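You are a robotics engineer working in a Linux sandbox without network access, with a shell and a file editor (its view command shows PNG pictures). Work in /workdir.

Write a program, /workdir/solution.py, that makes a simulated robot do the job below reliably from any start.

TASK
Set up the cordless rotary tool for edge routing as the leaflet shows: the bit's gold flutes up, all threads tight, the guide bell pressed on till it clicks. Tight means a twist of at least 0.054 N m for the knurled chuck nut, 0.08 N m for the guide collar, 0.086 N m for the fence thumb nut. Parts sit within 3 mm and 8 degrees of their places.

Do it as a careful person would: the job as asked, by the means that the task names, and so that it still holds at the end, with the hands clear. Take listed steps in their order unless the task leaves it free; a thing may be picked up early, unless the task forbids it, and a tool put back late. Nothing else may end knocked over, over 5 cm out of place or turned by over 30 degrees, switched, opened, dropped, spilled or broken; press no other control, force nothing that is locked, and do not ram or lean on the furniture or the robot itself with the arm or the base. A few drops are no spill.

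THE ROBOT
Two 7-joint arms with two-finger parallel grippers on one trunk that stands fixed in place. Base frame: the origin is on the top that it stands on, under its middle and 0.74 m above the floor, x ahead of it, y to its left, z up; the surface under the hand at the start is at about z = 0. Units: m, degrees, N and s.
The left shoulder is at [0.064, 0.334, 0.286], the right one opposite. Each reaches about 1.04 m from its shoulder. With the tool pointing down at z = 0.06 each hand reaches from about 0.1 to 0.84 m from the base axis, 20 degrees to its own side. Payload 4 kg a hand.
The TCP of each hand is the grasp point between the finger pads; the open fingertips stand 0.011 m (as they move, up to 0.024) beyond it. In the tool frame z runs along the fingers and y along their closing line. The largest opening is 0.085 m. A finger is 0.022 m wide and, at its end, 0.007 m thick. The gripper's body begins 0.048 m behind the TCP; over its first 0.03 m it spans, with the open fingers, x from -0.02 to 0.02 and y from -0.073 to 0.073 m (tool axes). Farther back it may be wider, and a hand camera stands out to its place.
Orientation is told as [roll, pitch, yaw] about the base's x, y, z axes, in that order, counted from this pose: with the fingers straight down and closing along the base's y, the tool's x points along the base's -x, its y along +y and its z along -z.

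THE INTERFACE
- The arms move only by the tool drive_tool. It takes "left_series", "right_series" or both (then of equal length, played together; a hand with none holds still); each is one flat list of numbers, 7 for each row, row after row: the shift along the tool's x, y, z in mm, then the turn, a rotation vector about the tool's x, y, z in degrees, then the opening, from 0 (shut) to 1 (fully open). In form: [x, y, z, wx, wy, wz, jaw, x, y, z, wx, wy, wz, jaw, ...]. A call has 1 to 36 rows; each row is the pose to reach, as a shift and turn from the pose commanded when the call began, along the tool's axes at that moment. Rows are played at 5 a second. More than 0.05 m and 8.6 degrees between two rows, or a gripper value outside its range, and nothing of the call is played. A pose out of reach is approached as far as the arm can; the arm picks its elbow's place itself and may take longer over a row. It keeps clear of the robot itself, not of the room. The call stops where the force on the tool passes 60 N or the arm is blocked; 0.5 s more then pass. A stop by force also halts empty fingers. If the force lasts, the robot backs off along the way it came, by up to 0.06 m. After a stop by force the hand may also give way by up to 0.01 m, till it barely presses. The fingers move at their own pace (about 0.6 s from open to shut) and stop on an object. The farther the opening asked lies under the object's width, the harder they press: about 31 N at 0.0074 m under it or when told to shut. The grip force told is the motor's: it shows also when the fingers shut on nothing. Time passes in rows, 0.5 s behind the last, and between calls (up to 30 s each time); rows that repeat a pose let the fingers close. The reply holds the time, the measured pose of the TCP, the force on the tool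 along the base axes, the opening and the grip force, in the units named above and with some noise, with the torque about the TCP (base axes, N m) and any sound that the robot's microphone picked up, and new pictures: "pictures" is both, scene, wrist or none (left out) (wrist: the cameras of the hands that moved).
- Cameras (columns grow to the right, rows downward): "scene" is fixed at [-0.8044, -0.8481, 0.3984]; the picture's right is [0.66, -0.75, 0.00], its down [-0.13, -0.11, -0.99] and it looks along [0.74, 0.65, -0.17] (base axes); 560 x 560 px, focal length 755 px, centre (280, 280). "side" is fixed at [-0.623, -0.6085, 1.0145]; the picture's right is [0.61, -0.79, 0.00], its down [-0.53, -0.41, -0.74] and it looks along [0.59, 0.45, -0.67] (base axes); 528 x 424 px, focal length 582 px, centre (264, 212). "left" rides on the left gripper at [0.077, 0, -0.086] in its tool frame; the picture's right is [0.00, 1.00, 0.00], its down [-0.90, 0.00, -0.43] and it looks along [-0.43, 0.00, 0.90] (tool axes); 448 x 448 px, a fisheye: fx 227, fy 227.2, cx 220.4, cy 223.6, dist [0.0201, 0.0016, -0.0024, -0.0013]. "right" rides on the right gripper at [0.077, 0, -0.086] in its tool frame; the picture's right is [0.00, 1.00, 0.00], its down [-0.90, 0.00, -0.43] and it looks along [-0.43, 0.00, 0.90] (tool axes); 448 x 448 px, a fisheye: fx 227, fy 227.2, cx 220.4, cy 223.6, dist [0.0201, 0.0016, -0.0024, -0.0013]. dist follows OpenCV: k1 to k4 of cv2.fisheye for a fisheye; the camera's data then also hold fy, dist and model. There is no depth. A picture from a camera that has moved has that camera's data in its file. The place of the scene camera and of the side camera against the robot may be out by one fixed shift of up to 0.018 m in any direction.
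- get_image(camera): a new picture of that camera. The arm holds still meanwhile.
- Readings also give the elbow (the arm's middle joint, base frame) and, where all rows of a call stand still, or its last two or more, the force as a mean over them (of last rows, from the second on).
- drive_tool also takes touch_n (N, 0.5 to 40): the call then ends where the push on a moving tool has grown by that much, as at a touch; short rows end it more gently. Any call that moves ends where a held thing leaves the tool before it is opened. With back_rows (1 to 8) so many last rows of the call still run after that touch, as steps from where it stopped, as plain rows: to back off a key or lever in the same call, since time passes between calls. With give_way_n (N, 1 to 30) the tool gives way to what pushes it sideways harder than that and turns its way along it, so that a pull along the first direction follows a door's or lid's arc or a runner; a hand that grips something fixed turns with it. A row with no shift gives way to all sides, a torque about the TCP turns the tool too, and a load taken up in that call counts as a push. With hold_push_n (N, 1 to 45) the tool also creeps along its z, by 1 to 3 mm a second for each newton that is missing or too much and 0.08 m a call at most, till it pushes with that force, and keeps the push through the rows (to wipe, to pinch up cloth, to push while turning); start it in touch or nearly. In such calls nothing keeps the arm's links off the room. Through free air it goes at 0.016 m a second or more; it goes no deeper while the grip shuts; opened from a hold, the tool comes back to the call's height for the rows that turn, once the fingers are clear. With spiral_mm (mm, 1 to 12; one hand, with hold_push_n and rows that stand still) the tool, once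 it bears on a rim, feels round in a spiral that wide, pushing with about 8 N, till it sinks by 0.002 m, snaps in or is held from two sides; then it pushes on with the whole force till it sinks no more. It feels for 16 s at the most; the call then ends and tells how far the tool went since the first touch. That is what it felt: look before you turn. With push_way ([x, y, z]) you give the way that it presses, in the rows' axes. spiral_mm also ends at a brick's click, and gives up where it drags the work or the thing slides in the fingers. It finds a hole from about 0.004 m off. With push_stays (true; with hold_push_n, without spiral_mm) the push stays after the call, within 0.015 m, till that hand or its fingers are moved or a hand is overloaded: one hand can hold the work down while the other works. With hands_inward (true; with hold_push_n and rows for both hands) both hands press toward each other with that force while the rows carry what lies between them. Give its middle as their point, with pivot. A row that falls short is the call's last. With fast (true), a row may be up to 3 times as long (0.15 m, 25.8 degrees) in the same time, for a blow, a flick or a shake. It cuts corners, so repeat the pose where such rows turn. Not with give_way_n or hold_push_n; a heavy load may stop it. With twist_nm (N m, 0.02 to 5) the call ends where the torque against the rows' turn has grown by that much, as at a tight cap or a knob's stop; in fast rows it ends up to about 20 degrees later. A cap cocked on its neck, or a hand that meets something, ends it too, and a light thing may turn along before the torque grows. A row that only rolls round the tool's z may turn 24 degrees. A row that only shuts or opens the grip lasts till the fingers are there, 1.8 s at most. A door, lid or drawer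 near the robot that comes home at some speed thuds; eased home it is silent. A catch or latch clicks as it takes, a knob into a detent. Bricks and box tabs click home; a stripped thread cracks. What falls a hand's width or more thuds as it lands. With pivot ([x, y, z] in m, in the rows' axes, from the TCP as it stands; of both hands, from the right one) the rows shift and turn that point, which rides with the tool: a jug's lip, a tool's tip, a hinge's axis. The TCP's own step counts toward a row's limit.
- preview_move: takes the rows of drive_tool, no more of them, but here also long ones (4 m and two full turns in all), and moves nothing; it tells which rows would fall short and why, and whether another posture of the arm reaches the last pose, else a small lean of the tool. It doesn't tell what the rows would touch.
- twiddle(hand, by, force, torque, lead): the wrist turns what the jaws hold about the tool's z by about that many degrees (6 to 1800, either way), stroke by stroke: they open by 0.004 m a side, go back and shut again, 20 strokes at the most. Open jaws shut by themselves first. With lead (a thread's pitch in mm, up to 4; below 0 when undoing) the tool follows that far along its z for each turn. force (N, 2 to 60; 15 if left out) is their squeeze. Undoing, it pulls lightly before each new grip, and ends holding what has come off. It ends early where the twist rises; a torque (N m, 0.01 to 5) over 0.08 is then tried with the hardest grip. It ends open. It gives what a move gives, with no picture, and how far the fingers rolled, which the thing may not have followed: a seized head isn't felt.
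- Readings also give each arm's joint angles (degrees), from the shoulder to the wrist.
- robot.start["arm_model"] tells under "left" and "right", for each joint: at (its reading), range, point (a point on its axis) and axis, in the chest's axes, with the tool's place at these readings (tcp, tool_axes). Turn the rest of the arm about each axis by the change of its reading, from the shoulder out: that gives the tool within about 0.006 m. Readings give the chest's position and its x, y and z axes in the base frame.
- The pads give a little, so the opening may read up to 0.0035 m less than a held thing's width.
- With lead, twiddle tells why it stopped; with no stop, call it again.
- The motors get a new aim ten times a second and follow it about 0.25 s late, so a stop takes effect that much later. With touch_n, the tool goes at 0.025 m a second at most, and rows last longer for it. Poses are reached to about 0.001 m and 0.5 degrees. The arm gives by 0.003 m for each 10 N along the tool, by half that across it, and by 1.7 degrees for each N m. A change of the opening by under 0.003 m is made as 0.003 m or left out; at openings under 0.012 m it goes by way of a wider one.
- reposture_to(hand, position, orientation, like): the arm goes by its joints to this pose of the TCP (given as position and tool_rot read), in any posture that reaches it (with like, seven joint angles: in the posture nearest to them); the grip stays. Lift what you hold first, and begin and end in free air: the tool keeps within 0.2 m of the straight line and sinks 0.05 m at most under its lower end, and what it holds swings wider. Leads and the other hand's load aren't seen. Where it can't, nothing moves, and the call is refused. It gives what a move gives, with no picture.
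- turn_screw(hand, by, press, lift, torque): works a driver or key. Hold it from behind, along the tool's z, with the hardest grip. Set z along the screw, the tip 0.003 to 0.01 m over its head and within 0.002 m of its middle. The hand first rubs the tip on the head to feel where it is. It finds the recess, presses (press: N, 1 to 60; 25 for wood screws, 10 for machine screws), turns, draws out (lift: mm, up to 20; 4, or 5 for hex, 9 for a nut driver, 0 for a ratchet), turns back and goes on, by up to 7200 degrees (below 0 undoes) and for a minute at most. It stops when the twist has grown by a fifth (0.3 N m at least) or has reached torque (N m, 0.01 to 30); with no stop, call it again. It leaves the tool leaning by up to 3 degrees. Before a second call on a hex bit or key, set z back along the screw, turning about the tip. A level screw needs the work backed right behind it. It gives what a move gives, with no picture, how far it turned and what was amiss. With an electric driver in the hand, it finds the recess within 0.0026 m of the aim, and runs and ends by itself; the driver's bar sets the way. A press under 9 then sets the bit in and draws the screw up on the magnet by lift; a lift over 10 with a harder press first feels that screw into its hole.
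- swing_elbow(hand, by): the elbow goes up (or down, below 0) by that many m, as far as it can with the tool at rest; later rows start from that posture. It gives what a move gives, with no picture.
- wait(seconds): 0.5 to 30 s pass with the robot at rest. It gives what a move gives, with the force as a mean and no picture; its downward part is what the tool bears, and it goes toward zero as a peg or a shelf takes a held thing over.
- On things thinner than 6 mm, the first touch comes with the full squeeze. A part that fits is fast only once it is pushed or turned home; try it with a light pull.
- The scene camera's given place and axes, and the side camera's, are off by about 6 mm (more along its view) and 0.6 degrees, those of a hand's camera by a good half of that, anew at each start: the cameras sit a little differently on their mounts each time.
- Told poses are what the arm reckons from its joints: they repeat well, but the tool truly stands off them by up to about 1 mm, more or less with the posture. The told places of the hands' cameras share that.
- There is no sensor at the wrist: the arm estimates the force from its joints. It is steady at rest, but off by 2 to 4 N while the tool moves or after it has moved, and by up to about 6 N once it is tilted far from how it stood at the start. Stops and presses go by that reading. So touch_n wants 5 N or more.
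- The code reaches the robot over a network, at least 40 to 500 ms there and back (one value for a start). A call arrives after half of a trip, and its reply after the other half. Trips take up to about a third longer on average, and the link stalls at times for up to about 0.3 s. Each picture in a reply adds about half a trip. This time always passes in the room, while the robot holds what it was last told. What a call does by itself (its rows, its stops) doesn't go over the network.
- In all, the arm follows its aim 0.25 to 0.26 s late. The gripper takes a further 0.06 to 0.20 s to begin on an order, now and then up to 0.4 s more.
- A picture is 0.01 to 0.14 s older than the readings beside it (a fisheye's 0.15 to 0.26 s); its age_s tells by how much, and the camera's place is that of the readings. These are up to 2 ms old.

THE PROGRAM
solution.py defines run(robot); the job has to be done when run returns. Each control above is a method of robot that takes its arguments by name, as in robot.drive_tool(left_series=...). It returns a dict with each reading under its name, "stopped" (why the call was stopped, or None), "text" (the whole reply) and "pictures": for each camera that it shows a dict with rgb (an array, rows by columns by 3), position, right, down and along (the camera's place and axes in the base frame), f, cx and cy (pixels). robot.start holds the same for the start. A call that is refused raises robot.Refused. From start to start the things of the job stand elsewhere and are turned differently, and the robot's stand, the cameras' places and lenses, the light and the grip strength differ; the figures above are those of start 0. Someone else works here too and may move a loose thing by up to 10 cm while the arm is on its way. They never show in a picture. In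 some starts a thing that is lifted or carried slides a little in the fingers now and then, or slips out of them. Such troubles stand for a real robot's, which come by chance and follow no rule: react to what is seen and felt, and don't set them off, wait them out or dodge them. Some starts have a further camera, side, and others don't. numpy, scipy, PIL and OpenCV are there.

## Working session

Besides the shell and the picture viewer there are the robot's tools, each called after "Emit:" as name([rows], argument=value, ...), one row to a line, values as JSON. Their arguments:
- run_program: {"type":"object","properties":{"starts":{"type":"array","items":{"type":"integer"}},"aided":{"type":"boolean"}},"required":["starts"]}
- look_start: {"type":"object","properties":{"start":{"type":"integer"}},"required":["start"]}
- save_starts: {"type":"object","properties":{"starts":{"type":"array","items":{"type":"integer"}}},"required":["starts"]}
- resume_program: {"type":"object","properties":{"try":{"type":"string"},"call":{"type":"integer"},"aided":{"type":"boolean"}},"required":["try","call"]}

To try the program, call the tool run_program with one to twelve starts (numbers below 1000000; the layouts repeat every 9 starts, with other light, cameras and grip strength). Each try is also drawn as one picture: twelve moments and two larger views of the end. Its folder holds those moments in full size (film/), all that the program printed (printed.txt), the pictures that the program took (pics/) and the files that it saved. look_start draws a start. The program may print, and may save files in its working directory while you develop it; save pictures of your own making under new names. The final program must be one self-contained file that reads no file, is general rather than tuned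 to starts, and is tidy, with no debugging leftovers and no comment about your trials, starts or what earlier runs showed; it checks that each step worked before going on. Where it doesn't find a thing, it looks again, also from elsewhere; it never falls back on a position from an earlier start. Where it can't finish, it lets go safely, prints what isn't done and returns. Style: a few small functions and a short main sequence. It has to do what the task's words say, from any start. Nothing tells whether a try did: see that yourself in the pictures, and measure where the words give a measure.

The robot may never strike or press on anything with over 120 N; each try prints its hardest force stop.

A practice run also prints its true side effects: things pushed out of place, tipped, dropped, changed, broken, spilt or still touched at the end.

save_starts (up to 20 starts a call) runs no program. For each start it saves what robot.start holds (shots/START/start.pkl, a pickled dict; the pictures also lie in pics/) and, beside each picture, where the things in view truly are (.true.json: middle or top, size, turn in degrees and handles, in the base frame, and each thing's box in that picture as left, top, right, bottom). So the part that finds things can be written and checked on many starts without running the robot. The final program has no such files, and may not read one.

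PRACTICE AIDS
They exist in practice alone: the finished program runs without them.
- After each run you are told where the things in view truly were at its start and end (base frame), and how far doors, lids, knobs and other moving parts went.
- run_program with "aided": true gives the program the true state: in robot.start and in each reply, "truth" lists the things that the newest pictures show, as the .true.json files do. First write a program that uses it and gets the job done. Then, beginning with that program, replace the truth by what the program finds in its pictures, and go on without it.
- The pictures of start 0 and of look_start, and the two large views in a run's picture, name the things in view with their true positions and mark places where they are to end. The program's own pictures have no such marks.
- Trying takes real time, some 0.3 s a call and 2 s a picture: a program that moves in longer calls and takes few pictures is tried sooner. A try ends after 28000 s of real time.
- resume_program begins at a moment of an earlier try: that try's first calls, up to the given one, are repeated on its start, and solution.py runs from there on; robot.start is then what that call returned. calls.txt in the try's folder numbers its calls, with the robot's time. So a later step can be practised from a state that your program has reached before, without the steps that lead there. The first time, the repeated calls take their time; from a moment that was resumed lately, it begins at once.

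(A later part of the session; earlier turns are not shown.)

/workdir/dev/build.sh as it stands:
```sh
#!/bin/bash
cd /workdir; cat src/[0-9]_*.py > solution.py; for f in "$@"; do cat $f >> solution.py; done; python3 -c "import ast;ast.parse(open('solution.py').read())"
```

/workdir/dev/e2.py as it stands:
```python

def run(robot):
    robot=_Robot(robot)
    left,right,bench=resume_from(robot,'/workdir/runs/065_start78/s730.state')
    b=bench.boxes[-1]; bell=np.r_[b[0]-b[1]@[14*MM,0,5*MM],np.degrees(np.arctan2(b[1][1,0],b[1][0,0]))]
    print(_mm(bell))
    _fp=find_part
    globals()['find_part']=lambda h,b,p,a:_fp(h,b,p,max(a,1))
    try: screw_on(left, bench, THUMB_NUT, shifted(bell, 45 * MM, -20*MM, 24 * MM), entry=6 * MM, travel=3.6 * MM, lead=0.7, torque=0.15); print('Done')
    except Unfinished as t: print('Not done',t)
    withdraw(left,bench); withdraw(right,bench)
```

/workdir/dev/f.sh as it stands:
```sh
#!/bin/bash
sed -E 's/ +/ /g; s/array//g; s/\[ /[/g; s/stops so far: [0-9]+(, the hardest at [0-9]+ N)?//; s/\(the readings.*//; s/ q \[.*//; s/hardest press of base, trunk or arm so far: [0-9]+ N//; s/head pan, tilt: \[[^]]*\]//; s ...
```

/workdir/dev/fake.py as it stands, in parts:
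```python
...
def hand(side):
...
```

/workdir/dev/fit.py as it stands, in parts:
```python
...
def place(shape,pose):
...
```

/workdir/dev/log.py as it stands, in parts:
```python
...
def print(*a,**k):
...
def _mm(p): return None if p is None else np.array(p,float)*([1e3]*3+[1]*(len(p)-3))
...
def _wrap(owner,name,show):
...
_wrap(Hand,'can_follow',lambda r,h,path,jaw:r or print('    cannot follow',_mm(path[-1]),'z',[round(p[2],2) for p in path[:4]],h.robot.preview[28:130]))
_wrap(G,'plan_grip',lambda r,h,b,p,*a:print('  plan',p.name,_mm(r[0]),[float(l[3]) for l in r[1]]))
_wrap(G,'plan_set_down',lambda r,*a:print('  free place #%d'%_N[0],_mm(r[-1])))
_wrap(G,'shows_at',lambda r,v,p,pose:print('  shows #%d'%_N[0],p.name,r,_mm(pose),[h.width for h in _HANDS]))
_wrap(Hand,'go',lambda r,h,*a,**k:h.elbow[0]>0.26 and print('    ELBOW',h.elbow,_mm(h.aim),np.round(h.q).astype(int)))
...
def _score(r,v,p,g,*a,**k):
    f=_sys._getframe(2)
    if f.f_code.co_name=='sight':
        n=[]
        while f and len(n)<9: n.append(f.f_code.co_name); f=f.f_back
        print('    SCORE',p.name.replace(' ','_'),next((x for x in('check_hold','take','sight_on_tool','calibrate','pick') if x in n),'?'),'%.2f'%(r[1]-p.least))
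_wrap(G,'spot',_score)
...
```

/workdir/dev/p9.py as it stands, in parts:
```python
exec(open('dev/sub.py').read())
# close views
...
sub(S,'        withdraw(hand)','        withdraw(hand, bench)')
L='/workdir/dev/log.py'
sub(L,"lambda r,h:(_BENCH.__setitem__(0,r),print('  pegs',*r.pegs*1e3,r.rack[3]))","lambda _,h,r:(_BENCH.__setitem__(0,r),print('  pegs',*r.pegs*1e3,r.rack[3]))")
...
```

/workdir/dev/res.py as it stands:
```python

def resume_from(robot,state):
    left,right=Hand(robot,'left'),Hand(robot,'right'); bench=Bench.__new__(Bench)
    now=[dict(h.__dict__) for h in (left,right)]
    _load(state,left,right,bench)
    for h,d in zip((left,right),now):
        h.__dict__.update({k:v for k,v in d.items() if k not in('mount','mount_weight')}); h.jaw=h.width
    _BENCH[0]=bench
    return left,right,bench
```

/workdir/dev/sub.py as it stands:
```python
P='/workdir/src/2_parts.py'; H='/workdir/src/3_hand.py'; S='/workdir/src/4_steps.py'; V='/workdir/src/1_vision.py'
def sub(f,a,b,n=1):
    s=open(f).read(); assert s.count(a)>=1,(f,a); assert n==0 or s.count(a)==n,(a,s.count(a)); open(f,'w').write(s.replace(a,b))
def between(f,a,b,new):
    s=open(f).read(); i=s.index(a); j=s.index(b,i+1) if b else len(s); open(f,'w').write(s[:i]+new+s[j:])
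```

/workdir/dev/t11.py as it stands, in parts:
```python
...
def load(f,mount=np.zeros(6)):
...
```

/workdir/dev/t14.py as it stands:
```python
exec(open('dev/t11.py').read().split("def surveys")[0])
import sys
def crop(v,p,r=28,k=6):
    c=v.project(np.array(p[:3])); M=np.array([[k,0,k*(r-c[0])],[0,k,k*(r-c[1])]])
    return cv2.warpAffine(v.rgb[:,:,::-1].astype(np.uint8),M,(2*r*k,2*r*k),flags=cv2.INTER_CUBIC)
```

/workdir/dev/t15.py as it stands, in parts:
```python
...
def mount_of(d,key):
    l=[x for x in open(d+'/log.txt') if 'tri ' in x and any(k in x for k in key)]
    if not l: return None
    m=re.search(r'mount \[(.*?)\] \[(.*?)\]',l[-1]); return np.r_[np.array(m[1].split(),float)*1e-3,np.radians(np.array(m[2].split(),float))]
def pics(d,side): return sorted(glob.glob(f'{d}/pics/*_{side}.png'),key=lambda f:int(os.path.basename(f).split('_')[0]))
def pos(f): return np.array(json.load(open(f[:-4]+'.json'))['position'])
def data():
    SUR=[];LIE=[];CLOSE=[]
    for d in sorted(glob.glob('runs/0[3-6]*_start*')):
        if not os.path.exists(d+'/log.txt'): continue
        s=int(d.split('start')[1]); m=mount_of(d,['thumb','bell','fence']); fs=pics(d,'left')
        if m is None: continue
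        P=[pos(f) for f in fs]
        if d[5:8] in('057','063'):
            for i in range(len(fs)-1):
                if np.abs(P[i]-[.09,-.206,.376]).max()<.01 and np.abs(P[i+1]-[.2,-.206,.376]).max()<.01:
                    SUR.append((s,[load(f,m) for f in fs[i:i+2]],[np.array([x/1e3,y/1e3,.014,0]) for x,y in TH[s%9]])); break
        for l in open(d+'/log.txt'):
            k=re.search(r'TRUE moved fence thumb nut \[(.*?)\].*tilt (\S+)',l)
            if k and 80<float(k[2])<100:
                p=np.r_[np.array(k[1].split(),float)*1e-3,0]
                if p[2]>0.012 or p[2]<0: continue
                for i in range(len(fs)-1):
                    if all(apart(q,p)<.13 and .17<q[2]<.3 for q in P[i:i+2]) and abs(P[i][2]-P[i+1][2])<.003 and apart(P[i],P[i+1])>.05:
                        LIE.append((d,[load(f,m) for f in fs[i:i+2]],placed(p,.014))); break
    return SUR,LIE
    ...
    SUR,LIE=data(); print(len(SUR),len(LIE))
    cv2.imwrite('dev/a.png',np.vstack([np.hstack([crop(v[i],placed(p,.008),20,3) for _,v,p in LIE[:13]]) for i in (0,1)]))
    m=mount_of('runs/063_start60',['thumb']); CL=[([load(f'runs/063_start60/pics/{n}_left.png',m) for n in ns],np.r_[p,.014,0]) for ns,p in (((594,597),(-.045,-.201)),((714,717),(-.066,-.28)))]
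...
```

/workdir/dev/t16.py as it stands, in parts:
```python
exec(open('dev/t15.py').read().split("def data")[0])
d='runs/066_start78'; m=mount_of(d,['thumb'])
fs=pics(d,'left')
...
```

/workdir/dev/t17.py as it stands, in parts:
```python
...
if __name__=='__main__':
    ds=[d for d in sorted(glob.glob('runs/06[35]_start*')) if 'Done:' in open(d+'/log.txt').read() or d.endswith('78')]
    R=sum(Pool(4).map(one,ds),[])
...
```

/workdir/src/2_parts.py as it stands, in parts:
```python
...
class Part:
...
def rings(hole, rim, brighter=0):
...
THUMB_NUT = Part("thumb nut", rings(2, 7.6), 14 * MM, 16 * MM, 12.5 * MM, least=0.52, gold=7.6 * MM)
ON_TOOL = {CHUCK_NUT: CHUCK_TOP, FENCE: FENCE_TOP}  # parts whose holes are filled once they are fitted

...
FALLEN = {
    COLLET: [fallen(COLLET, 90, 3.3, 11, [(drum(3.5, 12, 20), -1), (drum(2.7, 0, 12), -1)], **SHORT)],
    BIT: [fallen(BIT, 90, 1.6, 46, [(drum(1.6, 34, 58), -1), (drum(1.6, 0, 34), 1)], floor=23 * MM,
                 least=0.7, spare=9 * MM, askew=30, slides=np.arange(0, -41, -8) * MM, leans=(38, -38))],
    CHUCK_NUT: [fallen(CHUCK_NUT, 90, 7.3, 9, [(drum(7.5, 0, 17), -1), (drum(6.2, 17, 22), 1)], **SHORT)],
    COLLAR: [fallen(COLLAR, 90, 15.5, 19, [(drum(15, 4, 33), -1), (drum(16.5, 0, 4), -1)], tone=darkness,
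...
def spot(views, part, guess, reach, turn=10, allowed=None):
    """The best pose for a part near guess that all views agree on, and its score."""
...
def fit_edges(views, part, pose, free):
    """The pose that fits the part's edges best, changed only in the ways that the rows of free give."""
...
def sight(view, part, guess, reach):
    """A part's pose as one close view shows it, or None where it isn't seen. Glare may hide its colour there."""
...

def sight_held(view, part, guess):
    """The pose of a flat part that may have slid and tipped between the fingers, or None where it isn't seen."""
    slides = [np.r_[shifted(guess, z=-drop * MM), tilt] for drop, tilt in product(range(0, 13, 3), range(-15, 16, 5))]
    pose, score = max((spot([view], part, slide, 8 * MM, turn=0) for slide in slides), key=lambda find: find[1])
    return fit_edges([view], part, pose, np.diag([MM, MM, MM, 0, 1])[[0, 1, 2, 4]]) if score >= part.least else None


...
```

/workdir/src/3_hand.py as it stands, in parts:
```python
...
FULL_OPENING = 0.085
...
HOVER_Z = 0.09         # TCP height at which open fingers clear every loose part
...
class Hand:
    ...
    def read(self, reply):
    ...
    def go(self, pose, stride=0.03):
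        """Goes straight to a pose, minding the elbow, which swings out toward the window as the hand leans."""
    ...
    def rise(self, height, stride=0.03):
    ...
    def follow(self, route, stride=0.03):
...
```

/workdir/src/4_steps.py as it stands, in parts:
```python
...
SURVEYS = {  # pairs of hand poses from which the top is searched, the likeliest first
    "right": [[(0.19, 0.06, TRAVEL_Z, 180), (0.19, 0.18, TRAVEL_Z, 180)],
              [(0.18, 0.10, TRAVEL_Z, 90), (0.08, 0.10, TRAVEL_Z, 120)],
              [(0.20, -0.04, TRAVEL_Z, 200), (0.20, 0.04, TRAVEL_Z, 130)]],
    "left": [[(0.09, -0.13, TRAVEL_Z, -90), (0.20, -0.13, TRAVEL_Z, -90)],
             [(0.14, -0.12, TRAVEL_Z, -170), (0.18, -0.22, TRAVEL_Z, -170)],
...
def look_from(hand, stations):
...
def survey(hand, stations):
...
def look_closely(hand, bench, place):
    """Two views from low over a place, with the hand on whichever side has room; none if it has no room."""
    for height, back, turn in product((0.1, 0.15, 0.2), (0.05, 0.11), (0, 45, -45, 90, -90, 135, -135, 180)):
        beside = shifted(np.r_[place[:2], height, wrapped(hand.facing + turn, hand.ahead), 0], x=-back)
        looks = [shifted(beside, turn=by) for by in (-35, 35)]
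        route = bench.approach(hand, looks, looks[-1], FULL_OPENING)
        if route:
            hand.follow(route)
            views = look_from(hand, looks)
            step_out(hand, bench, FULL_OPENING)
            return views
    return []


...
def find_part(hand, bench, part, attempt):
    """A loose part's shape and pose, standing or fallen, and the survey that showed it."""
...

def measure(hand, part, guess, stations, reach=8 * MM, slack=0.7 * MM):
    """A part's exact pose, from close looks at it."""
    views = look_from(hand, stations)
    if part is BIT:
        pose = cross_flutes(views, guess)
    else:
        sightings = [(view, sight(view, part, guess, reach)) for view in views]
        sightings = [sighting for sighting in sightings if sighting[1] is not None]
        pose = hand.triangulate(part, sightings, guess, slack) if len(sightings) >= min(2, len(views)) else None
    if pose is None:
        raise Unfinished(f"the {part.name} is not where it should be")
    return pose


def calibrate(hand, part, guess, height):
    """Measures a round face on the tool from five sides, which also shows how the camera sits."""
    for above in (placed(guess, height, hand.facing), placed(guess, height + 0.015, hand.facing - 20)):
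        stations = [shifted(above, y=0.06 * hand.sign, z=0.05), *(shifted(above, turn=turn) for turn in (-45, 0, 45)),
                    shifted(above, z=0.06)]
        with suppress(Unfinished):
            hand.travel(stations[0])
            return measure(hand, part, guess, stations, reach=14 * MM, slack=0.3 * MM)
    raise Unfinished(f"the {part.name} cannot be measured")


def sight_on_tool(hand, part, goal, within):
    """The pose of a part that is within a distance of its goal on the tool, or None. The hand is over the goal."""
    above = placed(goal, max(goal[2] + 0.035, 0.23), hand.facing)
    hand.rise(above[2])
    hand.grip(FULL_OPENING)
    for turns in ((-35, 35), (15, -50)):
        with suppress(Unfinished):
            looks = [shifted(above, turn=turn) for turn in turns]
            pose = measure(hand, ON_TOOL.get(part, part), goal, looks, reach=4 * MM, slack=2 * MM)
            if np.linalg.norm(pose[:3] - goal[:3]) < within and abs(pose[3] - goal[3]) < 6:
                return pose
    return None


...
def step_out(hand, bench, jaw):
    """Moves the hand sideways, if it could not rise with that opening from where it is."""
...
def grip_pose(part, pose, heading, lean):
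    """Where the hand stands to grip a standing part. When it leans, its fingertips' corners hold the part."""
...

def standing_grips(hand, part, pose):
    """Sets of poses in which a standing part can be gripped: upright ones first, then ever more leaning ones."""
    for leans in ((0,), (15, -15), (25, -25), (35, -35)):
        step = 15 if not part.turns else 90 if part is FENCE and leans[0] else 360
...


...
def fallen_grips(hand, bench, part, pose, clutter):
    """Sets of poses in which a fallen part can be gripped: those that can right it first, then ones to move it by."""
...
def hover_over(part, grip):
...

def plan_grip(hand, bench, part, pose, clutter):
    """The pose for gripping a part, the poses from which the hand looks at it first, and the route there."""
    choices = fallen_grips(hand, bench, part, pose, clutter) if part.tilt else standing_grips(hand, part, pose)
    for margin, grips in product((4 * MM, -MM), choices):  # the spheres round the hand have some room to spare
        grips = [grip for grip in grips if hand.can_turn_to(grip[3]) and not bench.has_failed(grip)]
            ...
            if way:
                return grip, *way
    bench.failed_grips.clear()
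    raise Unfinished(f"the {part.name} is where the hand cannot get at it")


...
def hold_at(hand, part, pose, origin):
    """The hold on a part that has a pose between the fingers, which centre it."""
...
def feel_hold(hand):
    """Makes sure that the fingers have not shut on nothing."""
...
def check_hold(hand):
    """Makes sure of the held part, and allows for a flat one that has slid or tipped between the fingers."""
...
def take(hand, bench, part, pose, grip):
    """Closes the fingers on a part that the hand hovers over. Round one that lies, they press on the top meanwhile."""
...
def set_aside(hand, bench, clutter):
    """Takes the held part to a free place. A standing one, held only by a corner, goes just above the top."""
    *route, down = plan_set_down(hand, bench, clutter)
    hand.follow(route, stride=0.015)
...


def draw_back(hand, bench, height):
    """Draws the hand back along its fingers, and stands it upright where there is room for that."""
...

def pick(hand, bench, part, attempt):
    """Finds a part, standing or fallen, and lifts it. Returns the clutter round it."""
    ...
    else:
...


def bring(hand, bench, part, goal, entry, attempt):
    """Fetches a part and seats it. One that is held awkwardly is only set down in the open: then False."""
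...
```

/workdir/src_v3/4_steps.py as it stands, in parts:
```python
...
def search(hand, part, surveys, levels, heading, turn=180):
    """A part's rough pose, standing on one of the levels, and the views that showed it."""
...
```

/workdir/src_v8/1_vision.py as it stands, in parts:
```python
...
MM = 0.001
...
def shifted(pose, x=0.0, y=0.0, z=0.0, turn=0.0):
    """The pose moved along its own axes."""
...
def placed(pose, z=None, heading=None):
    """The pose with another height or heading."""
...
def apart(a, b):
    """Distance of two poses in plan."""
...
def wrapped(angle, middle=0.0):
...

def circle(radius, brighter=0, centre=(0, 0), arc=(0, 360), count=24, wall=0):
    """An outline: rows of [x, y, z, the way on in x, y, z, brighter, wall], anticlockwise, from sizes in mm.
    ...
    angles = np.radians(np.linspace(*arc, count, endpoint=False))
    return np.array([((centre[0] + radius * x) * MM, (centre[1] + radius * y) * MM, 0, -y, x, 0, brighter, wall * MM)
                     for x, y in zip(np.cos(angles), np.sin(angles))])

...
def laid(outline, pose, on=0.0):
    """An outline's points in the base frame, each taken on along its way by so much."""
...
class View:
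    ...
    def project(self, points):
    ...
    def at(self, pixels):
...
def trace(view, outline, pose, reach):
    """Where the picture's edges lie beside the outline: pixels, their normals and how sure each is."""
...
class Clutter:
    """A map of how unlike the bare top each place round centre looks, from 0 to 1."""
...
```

```bash
cd /workdir && cat > dev/p10.py <<'E'
exec(open('dev/sub.py').read())
sub(P,'''ON_TOOL = {''','''UPENDED = {  # how parts look that have landed on their heads
    THUMB_NUT: replace(THUMB_NUT, outline=np.vstack([rings(2, 4.3), circle(7.6, z=-4)]))}
ON_TOOL = {''')
sub(V,'count=24, wall=0):','count=24, wall=0, z=0):')
sub(V,'''    return np.array([((centre[0] + radius * x) * MM, (centre[1] + radius * y) * MM, 0, -y, x, 0, brighter, wall * MM)
''','''    return np.array([(*np.multiply([centre[0] + radius * x, centre[1] + radius * y, z], MM), -y, x, 0, brighter, wall * MM)
''')
sub(V,'''    return np.array([(*np.multiply([centre[0] + radius * x, centre[1] + radius * y, z], MM), -y, x, 0, brighter, wall * MM)
                     for x, y in zip(np.cos(angles), np.sin(angles))])''','''    rows = [(centre[0] + radius * x, centre[1] + radius * y, z, -y, x, 0, brighter, wall)
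            for x, y in zip(np.cos(angles), np.sin(angles))]
    return np.multiply(rows, [MM, MM, MM, 1, 1, 1, 1, MM])''')
sub(P,'''def sight_held(''','''def is_upended(views, part, guess):
    """Whether close views show a part standing on its head."""
    return part in UPENDED and spot(views, UPENDED[part], guess, 8 * MM)[1] > spot(views, part, guess, 8 * MM)[1]


def sight_held(''')
E
python3 dev/p10.py; cat > dev/t18.py <<'E'
exec(open('dev/t15.py').read().split("def data")[0])
d='runs/066_start78'; m=mount_of(d,['thumb'])
vs=[load(f'{d}/pics/{n}_left.png',m) for n in (860,863,868)]
g=np.r_[.0367,-.1773,.014,0]
def sc(v,g): return [round(float(spot(v,replace(p,gold=0),g,8*MM)[1]),2) for p in (THUMB_NUT,UPENDED[THUMB_NUT])]
print('upended',sc(vs[:2],g),[sc([v],g) for v in vs])
R=[]
for d in sorted(glob.glob('runs/06[35]_start*')):
    s=int(d.split('start')[1]); m=mount_of(d,['thumb'])
    if m is None: continue
    fs=pics(d,'left'); P=[pos(f) for f in fs]
    for l in open(d+'/log.txt'):
        k=re.search(r'tri thumb nut \[(.*?)\]',l)
        if not k: continue
        g=np.array(k[1].split(),float)*[MM,MM,MM,1]
        if g[2]>0.03: continue
        v=[load(f,m) for f,q in zip(fs,P) if 0.16<q[2]<0.19 and 0.05<apart(q,g)<0.11][:2]
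        if v: R.append((sc(v,placed(g,.014)),s,len(v)))
R.sort(key=lambda r:r[0][0]-r[0][1]); print(len(R),R[:10],R[len(R)//2])
E
python3 dev/t18.py
```

```text
upended [0.8, 0.73] [[0.94, 0.8], [0.81, 0.74], [0.73, 0.8]]
56 [([0.01, 0.01], 69, 2), ([0.01, 0.01], 78, 2), ([0.01, 0.0], 78, 2), ([0.09, 0.07], 69, 1), ([0.04, 0.02], 79, 2), ([0.07, 0.05], 68, 1), ([0.13, 0.11], 68, 2), ([0.17, 0.15], 60, 1), ([0.03, 0.0], 77, 2), ([0.15, 0.1], 59, 2)] ([0.85, 0.58], 76, 2)
```

```bash
cd /workdir && cat > dev/t16.py <<'E'
exec(open('dev/t15.py').read().split("def data")[0])
d='runs/066_start78'; m=mount_of(d,['thumb'])
def ann(v,p,part):
    im=crop(v,p,20,8); c=v.project(np.array(p[:3]))
    if part:
        for q in v.project(laid(part.outline,p)): cv2.circle(im,tuple(np.rint((q-c+20)*8).astype(int)),1,(255,0,255),-1)
    return im
g=np.r_[.0367,-.1773,.014,0]
vs=[load(f'{d}/pics/{n}_left.png',m) for n in (860,863,868)]
row1=[ann(v,g,None) for v in vs]+[ann(vs[2],spot(vs[2:],replace(UPENDED[THUMB_NUT],gold=0),g,8*MM)[0],UPENDED[THUMB_NUT])]
d='runs/065_start78'; g=np.r_[.0482,-.1716,.014,0]
fs=[f for f in pics(d,'left') if 0.12<pos(f)[2]<0.19 and 0.05<apart(pos(f),g)<0.09 and int(f.split('/')[-1][:-9])>700][:4]
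print(fs)
row2=[ann(load(f,m),g,None) for f in fs]
cv2.imwrite('dev/a.png',np.vstack([np.hstack(row1),np.hstack(row2)]))
E
python3 dev/t16.py
```

```text
['runs/065_start78/pics/728_left.png', 'runs/065_start78/pics/731_left.png', 'runs/065_start78/pics/736_left.png', 'runs/065_start78/pics/747_left.png']
```

View /workdir/dev/a.png

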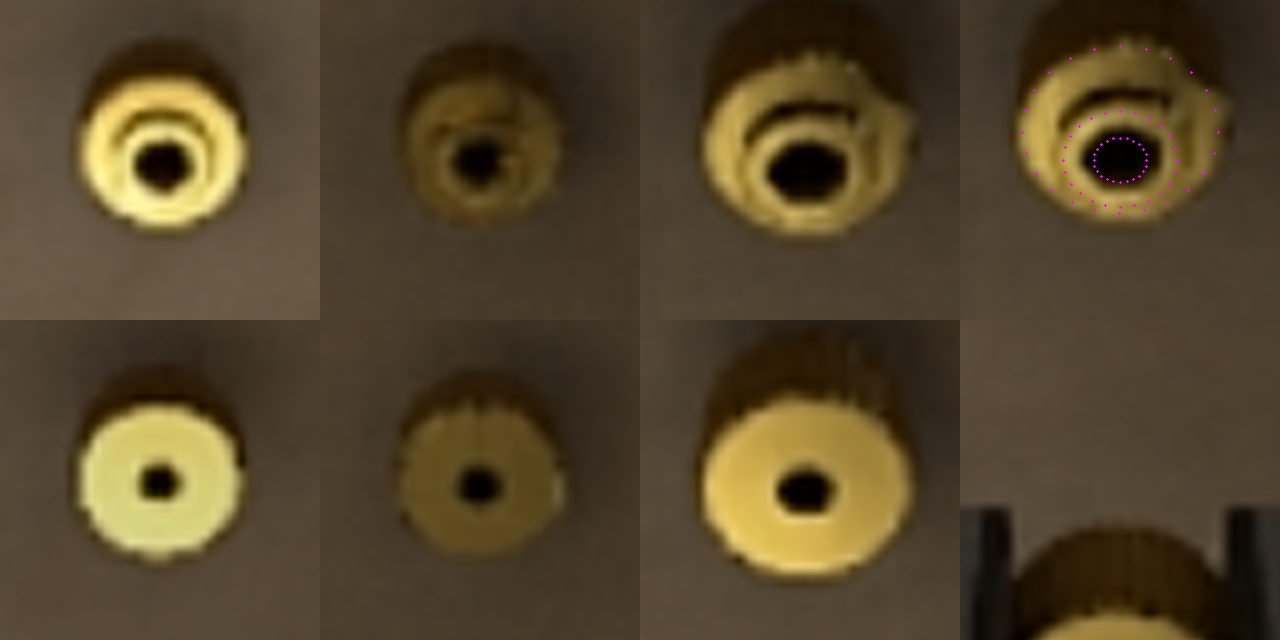

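```bash
cd /workdir && cat > dev/t18.py <<'E'
exec(open('dev/t15.py').read().split("def data")[0])
d='runs/066_start78'; m=mount_of(d,['thumb'])
vs=[load(f'{d}/pics/{n}_left.png',m) for n in (860,863,868)]
g0=np.r_[.0367,-.1773,.014,0]
U=[]
for d in sorted(glob.glob('runs/06[35]_start*')):
    s=int(d.split('start')[1]); m=mount_of(d,['thumb'])
    if m is None: continue
    fs=pics(d,'left'); P=[pos(f) for f in fs]
    for l in open(d+'/log.txt'):
        k=re.search(r'tri thumb nut \[(.*?)\]',l)
        if not k: continue
        g=placed(np.array(k[1].split(),float)*[MM,MM,MM,1],.014) if float(k[1].split()[2])<30 else None
        if g is None: continue
        v=[load(f,m) for f,q in zip(fs,P) if 0.16<q[2]<0.19 and 0.05<apart(q,g)<0.11]
        v=[x for x in v if spot([x],THUMB_NUT,g,3*MM)[1]>.55][:2]
        if v: U.append((s,v,g))
for o in (np.vstack([rings(2.9,4.5),circle(7.8,z=-3)]),np.vstack([circle(2.9,1),circle(4.6,-1,z=0),circle(7.8,z=-3)]),np.vstack([circle(3,1),circle(7.8,z=-3)]),np.vstack([circle(3.1,1),circle(4.5,z=-1.5),circle(7.8,z=-3)])):
    UP=replace(THUMB_NUT,outline=o)
    def sc(v,g): return [round(float(spot(v,replace(p,gold=0),g,8*MM)[1]),2) for p in (THUMB_NUT,UP)]
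    print('upended',sc(vs[:2],g0),[sc([v],g0) for v in vs])
    R=sorted(((sc(v,g),s,len(v)) for s,v,g in U),key=lambda r:r[0][0]-r[0][1]); print(len(R),R[:5],R[len(R)//2])
def hole(v,g):
    p=sight(v,THUMB_NUT,g,8*MM); h=Part('h',circle(2.45,1),0); p=fit_edges([v],h,p,np.diag([MM,MM,MM,1])[:2])
    e=trace(v,h.outline,p,1.8); return round(float(np.mean(np.linalg.norm(e[0]-v.project(p[:3]),axis=1))/np.mean(np.linalg.norm(v.project(laid(h.outline,p))-v.project(p[:3]),axis=1))*2.45),2)
print([hole(v,g0) for v in vs],sorted(hole(x,g) for s,v,g in U for x in v)[::-4])
E
python3 dev/t18.py
```

```text
upended [0.8, 0.74] [[0.94, 0.85], [0.81, 0.74], [0.73, 0.86]]
52 [([0.71, 0.49], 71, 2), ([0.76, 0.52], 67, 2), ([0.78, 0.54], 78, 2), ([0.72, 0.47], 58, 2), ([0.78, 0.53], 68, 2)] ([0.78, 0.46], 79, 2)
upended [0.8, 0.7] [[0.94, 0.8], [0.81, 0.7], [0.73, 0.9]]
52 [([0.71, 0.52], 71, 2), ([0.78, 0.59], 78, 2), ([0.76, 0.56], 67, 2), ([0.79, 0.59], 59, 2), ([0.78, 0.58], 68, 2)] ([0.85, 0.54], 62, 2)
upended [0.8, 0.84] [[0.94, 0.97], [0.81, 0.83], [0.73, 0.91]]
52 [([0.79, 0.78], 59, 2), ([0.82, 0.79], 72, 2), ([0.76, 0.73], 67, 2), ([0.79, 0.75], 68, 2), ([0.81, 0.77], 69, 2)] ([0.87, 0.77], 77, 1)
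upended [0.8, 0.62] [[0.94, 0.84], [0.81, 0.62], [0.73, 0.82]]
52 [([0.79, 0.54], 59, 2), ([0.76, 0.49], 67, 2), ([0.79, 0.51], 59, 2), ([0.81, 0.52], 69, 2), ([0.82, 0.52], 72, 2)] ([0.96, 0.6], 63, 2)
[2.77, 2.45, 2.91] [2.19, 2.06, 2.03, 2.0, 1.99, 1.97, 1.95, 1.93, 1.91, 1.9, 1.88, 1.87, 1.85, 1.83, 1.82, 1.81, 1.8, 1.78, 1.76, 1.75, 1.74, 1.73, 1.69, 1.67, 1.66]
```

```bash
cd /workdir && python3 - <<'E'
s=open('dev/t18.py').read().split("for o in (")[0]
s+='''
for o in (circle(4.5),circle(4.7,z=-1),circle(4.5,-1),circle(5,z=-1.5)):
    N=Part('n',o,0)
    def sc(v,g): return round(float(np.mean([spot([x],N,sight(x,THUMB_NUT,g,8*MM),0.4*MM)[1] for x in v])),2)
    print('upended',[sc([v],g0) for v in vs],sorted(sc(v,g) for s,v,g in U)[::-1][:8])
def dark(v,g):
    p=sight(v,THUMB_NUT,g,8*MM)
    b=[v.at(v.project(laid(circle(r),p))[None]).mean() for r in (0.5,2.4,3.8)]
    return round(float((b[1]-b[0])/(b[2]-b[0])),2)
print([dark(v,g0) for v in vs],sorted(dark(x,g) for s,v,g in U for x in v)[:10])
'''
open('dev/t19.py','w').write(s)
E
python3 dev/t19.py
```

```text
upended [0.76, 0.36, 0.72] [0.25, 0.25, 0.25, 0.22, 0.22, 0.22, 0.21, 0.21]
upended [0.72, 0.32, 0.65] [0.32, 0.29, 0.28, 0.28, 0.27, 0.27, 0.27, 0.26]
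upended [0.21, 0.36, 0.15] [0.3, 0.3, 0.29, 0.28, 0.28, 0.28, 0.27, 0.26]
upended [0.74, 0.33, 0.63] [0.41, 0.38, 0.38, 0.37, 0.37, 0.36, 0.34, 0.34]
[0.71, 0.55, 1.34] [0.7, 0.7, 0.73, 0.73, 0.74, 0.74, 0.74, 0.74, 0.74, 0.74]
```

```bash
cd /workdir && cat > dev/p11.py <<'E'
exec(open('dev/sub.py').read())
between(P,'UPENDED = {','ON_TOOL = {','''THUMB_NECK = Part("thumb nut's neck", circle(4.5), 14 * MM, least=0.42)  # shows only when the nut is upside down
''')
sub(V,'count=24, wall=0, z=0):','count=24, wall=0):')
sub(V,'centre[1] + radius * y, z, -y','centre[1] + radius * y, 0, -y')
between(P,'def is_upended(','def sight_held(','''def is_upended(views, part, pose):
    """Whether close views show that a thumb nut stands on its head."""
    return part is THUMB_NUT and np.mean([spot([view], THUMB_NECK, pose, MM)[1] for view in views]) > THUMB_NECK.least


''')
sub(S,'''def measure(hand, part, guess, stations, reach=8 * MM, slack=0.7 * MM):
    """A part's exact pose, from close looks at it."""
    views = look_from(hand, stations)
''','''def measure(hand, part, guess, views, reach=8 * MM, slack=0.7 * MM):
    """A part's exact pose, from close views of it."""
''')
sub(S,'measure(hand, part, guess, stations, reach=14','measure(hand, part, guess, look_from(hand, stations), reach=14')
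sub(S,'''            looks = [shifted(above, turn=turn) for turn in turns]
            pose = measure(hand, ON_TOOL.get(part, part), goal, looks,''','''            views = look_from(hand, [shifted(above, turn=turn) for turn in turns])
            pose = measure(hand, ON_TOOL.get(part, part), goal, views,''')
sub(S,'''def standing_grips(hand, part, pose):''','''def standing_grips(hand, part, pose, choices=((0,), (15, -15), (25, -25), (35, -35))):''')
sub(S,'''    for leans in ((0,), (15, -15), (25, -25), (35, -35)):''','''    for leans in choices:''')
sub(S,'''def plan_grip(hand, bench, part, pose, clutter):
    """The pose for gripping a part, the poses from which the hand looks at it first, and the route there."""
    choices = fallen_grips(hand, bench, part, pose, clutter) if part.tilt else standing_grips(hand, part, pose)
''','''def reach_for(hand, bench, part, pose, clutter, choices):
    """Takes the hand over a part for the best of the grips. Returns it, and the poses from which to look first."""
    step_out(hand, bench, hand.jaw)
''')
sub(S,'''            if way:
                return grip, *way
''','''            if way:
                looks, route = way
                hand.follow(route)
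                return grip, looks
''')
sub(S,'''            views = look_from(hand, looks)
            step_out(hand, bench, FULL_OPENING)
            return views
''','''            views = look_from(hand, looks)
            step_out(hand, bench, hand.jaw)
            return views
''')
between(S,'def pick(hand','def bring(','''def pick_fallen(hand, bench, shape, pose, clutter):
    grip, _ = reach_for(hand, bench, shape, pose, clutter, fallen_grips(hand, bench, shape, pose, clutter))
    take(hand, bench, shape, pose, grip)


def pick_upended(hand, bench, part, pose, clutter):
    """Grips a part that stands on its head with a leaning hand, which can then lay it on its side."""
    grip, _ = reach_for(hand, bench, part, pose, clutter, standing_grips(hand, part, pose, [[35]]))
    take(hand, bench, part, pose, grip)
    lying = FALLEN[part][0]
    origin = np.r_[pose[:2], part.height - lying.height, hand.aim[3]]
    hand.hold = hold_at(hand, lying, np.r_[origin, 180], np.r_[origin, lying.tilt])


def pick_standing(hand, bench, part, guess, clutter):
    grip, looks = reach_for(hand, bench, part, guess, clutter, standing_grips(hand, part, guess))
    views = look_from(hand, looks)
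    pose = measure(hand, part, guess, views)
    if is_upended(views, part, pose):
        pick_upended(hand, bench, part, pose, clutter)
    else:
        heading = grip[3] + part.turns * wrapped(pose[3] - guess[3])
        take(hand, bench, part, pose, grip_pose(part, pose, heading, grip[4]))


def lift(hand, bench):
    """Lifts the held part off its place. A standing one that a leaning hand holds goes just above the top."""
    if hand.hold.part.tilt:
        hover = hover_over(hand.hold.part, hand.aim)
        hand.go(shifted(hand.aim, z=0.01), stride=0.003)
        hand.go(hover, stride=0.015)
        draw_back(hand, bench, 0)
    elif abs(hand.aim[4]) > 2:
        hand.go(shifted(hand.aim, z=5 * MM), stride=0.003)
    else:
        hand.go(shifted(hand.aim, z=0.03), stride=0.005)
        check_hold(hand)
    feel_hold(hand)


def pick(hand, bench, part, attempt):
    """Finds a part, standing or fallen, and lifts it. Returns the clutter round it."""
    draw_back(hand, bench, HOVER_Z)
    step_out(hand, bench, FULL_OPENING)
    hand.rise(0.12)
    hand.grip(FULL_OPENING)
    shape, pose, views = find_part(hand, bench, part, attempt)
    clutter = Clutter(survey(hand, SURVEYS[hand.side][0]) if shape.tilt else views, pose, bench.is_mostly_bare)
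    (pick_fallen if shape.tilt else pick_standing)(hand, bench, shape, pose, clutter)
    lift(hand, bench)
    return clutter


''')
sub(S,'"""Takes the held part to a free place. A standing one, held only by a corner, goes just above the top."""','"""Takes the held part to a free place."""')
L='/workdir/dev/log.py'
sub(L,"_wrap(G,'plan_grip',lambda r,h,b,p,*a:print('  plan',p.name,_mm(r[0]),[float(l[3]) for l in r[1]]))","_wrap(G,'reach_for',lambda r,h,b,p,*a:print('  plan',p.name,_mm(r[0]),[float(l[3]) for l in r[1]]))\n_wrap(G,'is_upended',lambda r,v,p,g:p is THUMB_NUT and print('  NECK',r,['%.2f'%spot([x],THUMB_NECK,g,MM)[1] for x in v]))")
sub(L,"('check_hold','take','sight_on_tool','calibrate','pick')","('check_hold','take','sight_on_tool','calibrate','pick_standing')")
s=open('dev/t18.py').read().split("for o in (")[0].replace("placed(np.array(k[1].split(),float)*[MM,MM,MM,1],.014)","np.array(k[1].split(),float)*[MM,MM,MM,1]")
s+='''
def sc(v,g): return round(float(np.mean([spot([x],THUMB_NECK,g,MM)[1] for x in v])),2)
print('upended',[sc([v],placed(g0,.0127)) for v in vs],sorted(sc(v,g) for s,v,g in U)[::-1][:8],sorted(sc([x],g) for s,v,g in U for x in v)[::-1][:8])
'''
open('dev/t19.py','w').write(s)
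E
python3 dev/p11.py; python3 dev/t19.py; sed -i "/_fp/d" dev/e2.py; dev/build.sh dev/log.py dev/res.py dev/e2.py
```

```text
upended [0.77, 0.51, 0.72] [0.5, 0.46, 0.45, 0.43, 0.42, 0.41, 0.41, 0.41] [0.52, 0.48, 0.48, 0.47, 0.47, 0.47, 0.45, 0.45]
```

Emit:
resume_program(try="runs/065_start78", call=784)

```text
start 78: the program ran to its end; ended at 2011 s after 421 calls; force stops 0; side effects: none; picture: runs/067_start78/film.png
truly, at the start (base frame, m): collet middle [0.155, 0.08, 0.023], turned -90.0 degrees; fluted trimming bit middle [0.155, 0.13, 0.041], turned -90.0 degrees; edge fence middle [0.16, -0.338, 0.009], turned -104.0 degrees; knurled chuck nut middle [0.164, 0.19, 0.023], turned -85.0 degrees; guide collar middle [0.01, 0.093, 0.017], turned -103.0 degrees; guide bell middle [0.227, -0.228, 0.036], turned -114.0 degrees; fence thumb nut middle [0.088, -0.151, 0.007], turned -123.0 degrees; fence thumb nut middle [-0.045, -0.201, 0.007], turned -107.0 degrees; sander leaflet middle [0.339, -0.65, 0.133], turned -90.0 degrees; edge guide leaflet middle [0.311, 0.096, 0.133], turned -87.0 degrees; cordless rotary tool middle [0.125, -0.05, 0.087], turned -90.0 degrees; worn sanding sleeve middle [0.125, -0.74, 0.117], turned -90.0 degrees; scrap tray middle [0.115, -0.52, 0.015], turned -90.0 degrees
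truly, at the end (base frame, m): 
Not done the thumb nut could not be put in its place
```

```bash
cd /workdir && cat runs/067_start78/log.txt | grep -v "SCORE\|^$" | dev/f.sh 190 | head -70
```

```text
[125.4 -50.34 207.4 -90.76]
 spot #10 thumb nut 2 [38.21 -177.62 14 -90 ] 0.64
 plan thumb nut [38.21 -177.62 26.5 -135 0 ] [-170.0, -100.0]
 NECK True ['0.71', '0.49']
 ! #28 t=1568 l [171.7 -212.8 290.1] [-3.2, 0.3, -1.0] w 0.0851 left hand out of reach, approached as far as the arm can: row 1 (row 1: joint 6 at its end (1 is at the shoulder); short by 0.
 SHORT [202.74 -221.67 290 -15 35 ] [171.7 -212.8 290.1] [62.6, 58.3, -32.4, 25.8, 5.0, 117.5, -52.1]
 ! #29 t=1570 l [176.7 -214 291.4] [-1.6, 0.4, -2.4] w 0.0851 left hand out of reach, approached as far as the arm can: row 2 (row 2: joint 6 at its end (1 is at the shoulder); short by 0.00
 SHORT [202.74 -221.67 290 -15 35 ] [176.7 -214 291.4] [61.2, 58.5, -34.1, 25.8, 5.2, 117.1, -55.2]
Trying again: the left hand could not get to its place.
 spot #42 thumb nut 2 [38.13 -178.14 14 -90 ] 0.74
 plan thumb nut [38.13 -178.14 26.5 -135 0 ] [-170.0, -100.0]
 NECK True ['0.72', '0.59']
Trying again: the thumb nut is where the hand cannot get at it.
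 spot #71 thumb nut 2 [37.82 -177.54 14 -90 ] 0.79
 plan thumb nut [37.82 -177.54 26.5 -135 0 ] [-170.0, -100.0]
 NECK True ['0.72', '0.68']
Trying again: the thumb nut is where the hand cannot get at it.
 spot #100 thumb nut 2 [37.85 -177.41 14 -90 ] 0.76
 plan thumb nut [37.85 -177.41 26.5 -135 0 ] [-170.0, -100.0]
 NECK True ['0.73', '0.70']
Trying again: the thumb nut is where the hand cannot get at it.
 spot #129 thumb nut 2 [37.03 -176.61 14 -90 ] 0.61
 suspects #129 thumb nut [([41.46, -179.43, 10.8 ])]
 STEP OUT #138 [41.46 -129.43 100 -55 0 ] [21.46 -129.43 100 -55 0 ]
 sight_fallen #139 thumb nut [41.46 -179.43 10.8 ] (0.0, None, ([36.48, -176.74, 14 , 0 ]))
 plan thumb nut [36.48 -176.74 26.5 -135 0 ] [-170.0, -100.0]
 NECK True ['0.76', '0.69']
Trying again: the thumb nut is where the hand cannot get at it.
 spot #169 thumb nut 2 [37.75 -177.11 14 -90 ] 0.52
 suspects #169 thumb nut [([40.71, -179.33, 10.8 ])]
 STEP OUT #178 [40.71 -129.33 100 -55 0 ] [20.71 -129.33 100 -55 0 ]
 sight_fallen #179 thumb nut [40.71 -179.33 10.8 ] (0.0, None, ([37.24, -177.02, 14 , 0 ]))
 plan thumb nut [37.24 -177.02 26.5 -150 0 ] [-185.0, -115.0]
 NECK True ['0.75', '0.68']
Trying again: the thumb nut is where the hand cannot get at it.
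 spot #209 thumb nut 2 [37.61 -176.57 14 -90 ] 0.65
 suspects #209 thumb nut [([39.62, -176.97, 10.8 ])]
 STEP OUT #218 [39.62 -126.97 100 -55 0 ] [25.48 -112.83 100 -55 0 ]
 sight_fallen #219 thumb nut [39.62 -176.97 10.8 ] (0.0, None, ([36.93, -176.97, 14 , 0 ]))
 plan thumb nut [36.93 -176.97 26.5 -135 0 ] [-170.0, -100.0]
 NECK True ['0.71', '0.55']
Trying again: the thumb nut is where the hand cannot get at it.
 spot #249 thumb nut 2 [37.04 -177.45 14 -90 ] 0.65
 suspects #249 thumb nut [([37.93, -177.07, 10.8 ])]
 STEP OUT #258 [37.93 -127.07 100 -55 0 ] [23.79 -112.93 100 -55 0 ]
 sight_fallen #259 thumb nut [37.93 -177.07 10.8 ] (0.0, None, ([36.78, -177.07, 14 , 0 ]))
 plan thumb nut [36.78 -177.07 26.5 -135 0 ] [-170.0, -100.0]
 NECK True ['0.76', '0.65']
Trying again: the thumb nut is where the hand cannot get at it.
 spot #289 thumb nut 2 [38.13 -176.85 14 -90 ] 0.67
 suspects #289 thumb nut [([37.24, -176.22, 10.8 ])]
 STEP OUT #298 [37.24 -126.22 100 -55 0 ] [23.09 -112.08 100 -55 0 ]
 sight_fallen #299 thumb nut [37.24 -176.22 10.8 ] (0.0, None, ([36.85, -176.61, 14 , 0 ]))
 plan thumb nut [36.85 -176.61 26.5 -135 0 ] [-170.0, -100.0]
 NECK True ['0.76', '0.71']
Trying again: the thumb nut is where the hand cannot get at it.
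 spot #329 thumb nut 2 [36.85 -176.88 14 -90 ] 0.69
 plan thumb nut [36.85 -176.88 26.5 -135 0 ] [-170.0, -100.0]
 NECK True ['0.72', '0.71']
Trying again: the thumb nut is where the hand cannot get at it.
 spot #358 thumb nut 2 [37.57 -176.92 14 -90 ] 0.66
 suspects #358 thumb nut [([37.61, -176.33, 10.8 ])]
 STEP OUT #367 [37.61 -126.33 100 -55 0 ] [23.46 -112.19 100 -55 0 ]
 sight_fallen #368 thumb nut [37.61 -176.33 10.8 ] (0.0, None, ([36.84, -176.72, 14 , 0 ]))
 plan thumb nut [36.84 -176.72 26.5 -135 0 ] [-170.0, -100.0]
 NECK True ['0.77', '0.59']
Trying again: the thumb nut is where the hand cannot get at it.
 spot #398 thumb nut 2 [38.14 -177.03 14 -90 ] 0.68
 plan thumb nut [38.14 -177.03 26.5 -135 0 ] [-170.0, -100.0]
 NECK True ['0.67', '0.66']
```

```bash
cd /workdir && cat > dev/p12.py <<'E'
exec(open('dev/sub.py').read())
sub(P,'14 * MM, least=0.42)','14 * MM, least=0.38)')
between(P,'def is_upended(','def sight_held(','''def shows_neck(views, guess):
    """Whether close views show a thumb nut standing on its head."""
    poses = [sight(view, THUMB_NUT, guess, 4 * MM) for view in views]
    scores = [spot([view], THUMB_NECK, pose, 0.4 * MM)[1] for view, pose in zip(views, poses) if pose is not None]
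    return sum(scores) > THUMB_NECK.least * len(views)


''')
sub(S,'    if is_upended(views, part, pose):','    if part is THUMB_NUT and shows_neck(views, guess=pose):')
sub(S,'shows_neck(views, guess=pose)','shows_neck(views, pose)')
between(S,'def pick_upended','def pick_standing','''def pick_upended(hand, bench, part, pose, clutter):
    """Grips a part that stands on its head with a leaning hand, which lays it on its side by leaning the other way."""
    grips = standing_grips(hand, part, pose, [[35], [25], [15], [0]])
    grip, _ = reach_for(hand, bench, part, pose, clutter, grips)
    take(hand, bench, part, pose, grip)
    lying = FALLEN[part][0]
    origin = np.r_[pose[:2], part.height - lying.height, hand.aim[3]]
    hand.hold = hold_at(hand, lying, np.r_[origin, 180], np.r_[origin, 125 - grip[4]])


''')
L='/workdir/dev/log.py'
between(L,"_wrap(G,'is_upended'","\n_wrap(G,'plan_set_down'","_wrap(G,'shows_neck',lambda r,v,g:print('  NECK',r,[p is not None and '%.2f'%spot([x],THUMB_NECK,p,.4*MM)[1] for x in v for p in [sight(x,THUMB_NUT,g,4*MM)]]))")
s=open('dev/t19.py').read().split("def sc(v,g)")[0]
s+='''
def sc(v,g): return round(float(np.mean([spot([x],THUMB_NECK,sight(x,THUMB_NUT,g,4*MM),.4*MM)[1] for x in v])),2)
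print('upended',[sc([v],placed(g0,.0127)) for v in vs],shows_neck(vs[:2],placed(g0,.0127)),sorted(sc(v,g) for s,v,g in U)[::-1][:8],sorted(sc([x],g) for s,v,g in U for x in v)[::-1][:8],sum(shows_neck(v,g) for s,v,g in U),len(U))
'''
open('dev/t19.py','w').write(s)
E
python3 dev/p12.py; python3 dev/t19.py; dev/build.sh dev/log.py dev/res.py dev/e2.py
```

```text
upended [0.76, 0.36, 0.7] True [0.25, 0.25, 0.25, 0.22, 0.22, 0.22, 0.2, 0.2] [0.37, 0.37, 0.36, 0.27, 0.26, 0.25, 0.25, 0.24] 0 52
```

Emit:
resume_program(try="runs/065_start78", call=784)

```text
start 78: the program ran to its end; ended at 2631 s after 876 calls; force stops 0; side effects: none; picture: runs/068_start78/film.png
truly, at the start (base frame, m): collet middle [0.155, 0.08, 0.023], turned -90.0 degrees; fluted trimming bit middle [0.155, 0.13, 0.041], turned -90.0 degrees; edge fence middle [0.16, -0.338, 0.009], turned -104.0 degrees; knurled chuck nut middle [0.164, 0.19, 0.023], turned -85.0 degrees; guide collar middle [0.01, 0.093, 0.017], turned -103.0 degrees; guide bell middle [0.227, -0.228, 0.036], turned -114.0 degrees; fence thumb nut middle [0.088, -0.151, 0.007], turned -123.0 degrees; fence thumb nut middle [-0.045, -0.201, 0.007], turned -107.0 degrees; sander leaflet middle [0.339, -0.65, 0.133], turned -90.0 degrees; edge guide leaflet middle [0.311, 0.096, 0.133], turned -87.0 degrees; cordless rotary tool middle [0.125, -0.05, 0.087], turned -90.0 degrees; worn sanding sleeve middle [0.125, -0.74, 0.117], turned -90.0 degrees; scrap tray middle [0.115, -0.52, 0.015], turned -90.0 degrees
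truly, at the end (base frame, m): edge fence middle [0.125, -0.083, 0.215], turned -90.0 degrees; guide collar middle [0.125, -0.05, 0.158], turned -14.0 degrees; guide bell middle [0.125, -0.064, 0.189], turned -90.0 degrees; fence thumb nut middle [0.145, -0.095, 0.223], turned -95.0 degrees; fence thumb nut middle [0.144, -0.224, 0.007], turned 61.0 degrees; cordless rotary tool middle [0.125, -0.05, 0.087], turned -89.0 degrees; new rubber drum middle [0.145, -0.91, 0.03], turned -90.0 degrees; sander leaflet middle [0.339, -0.65, 0.133], turned -90.0 degrees; edge guide leaflet middle [0.311, 0.096, 0.133], turned -87.0 degrees
Not done the thumb nut could not be put in its place
```

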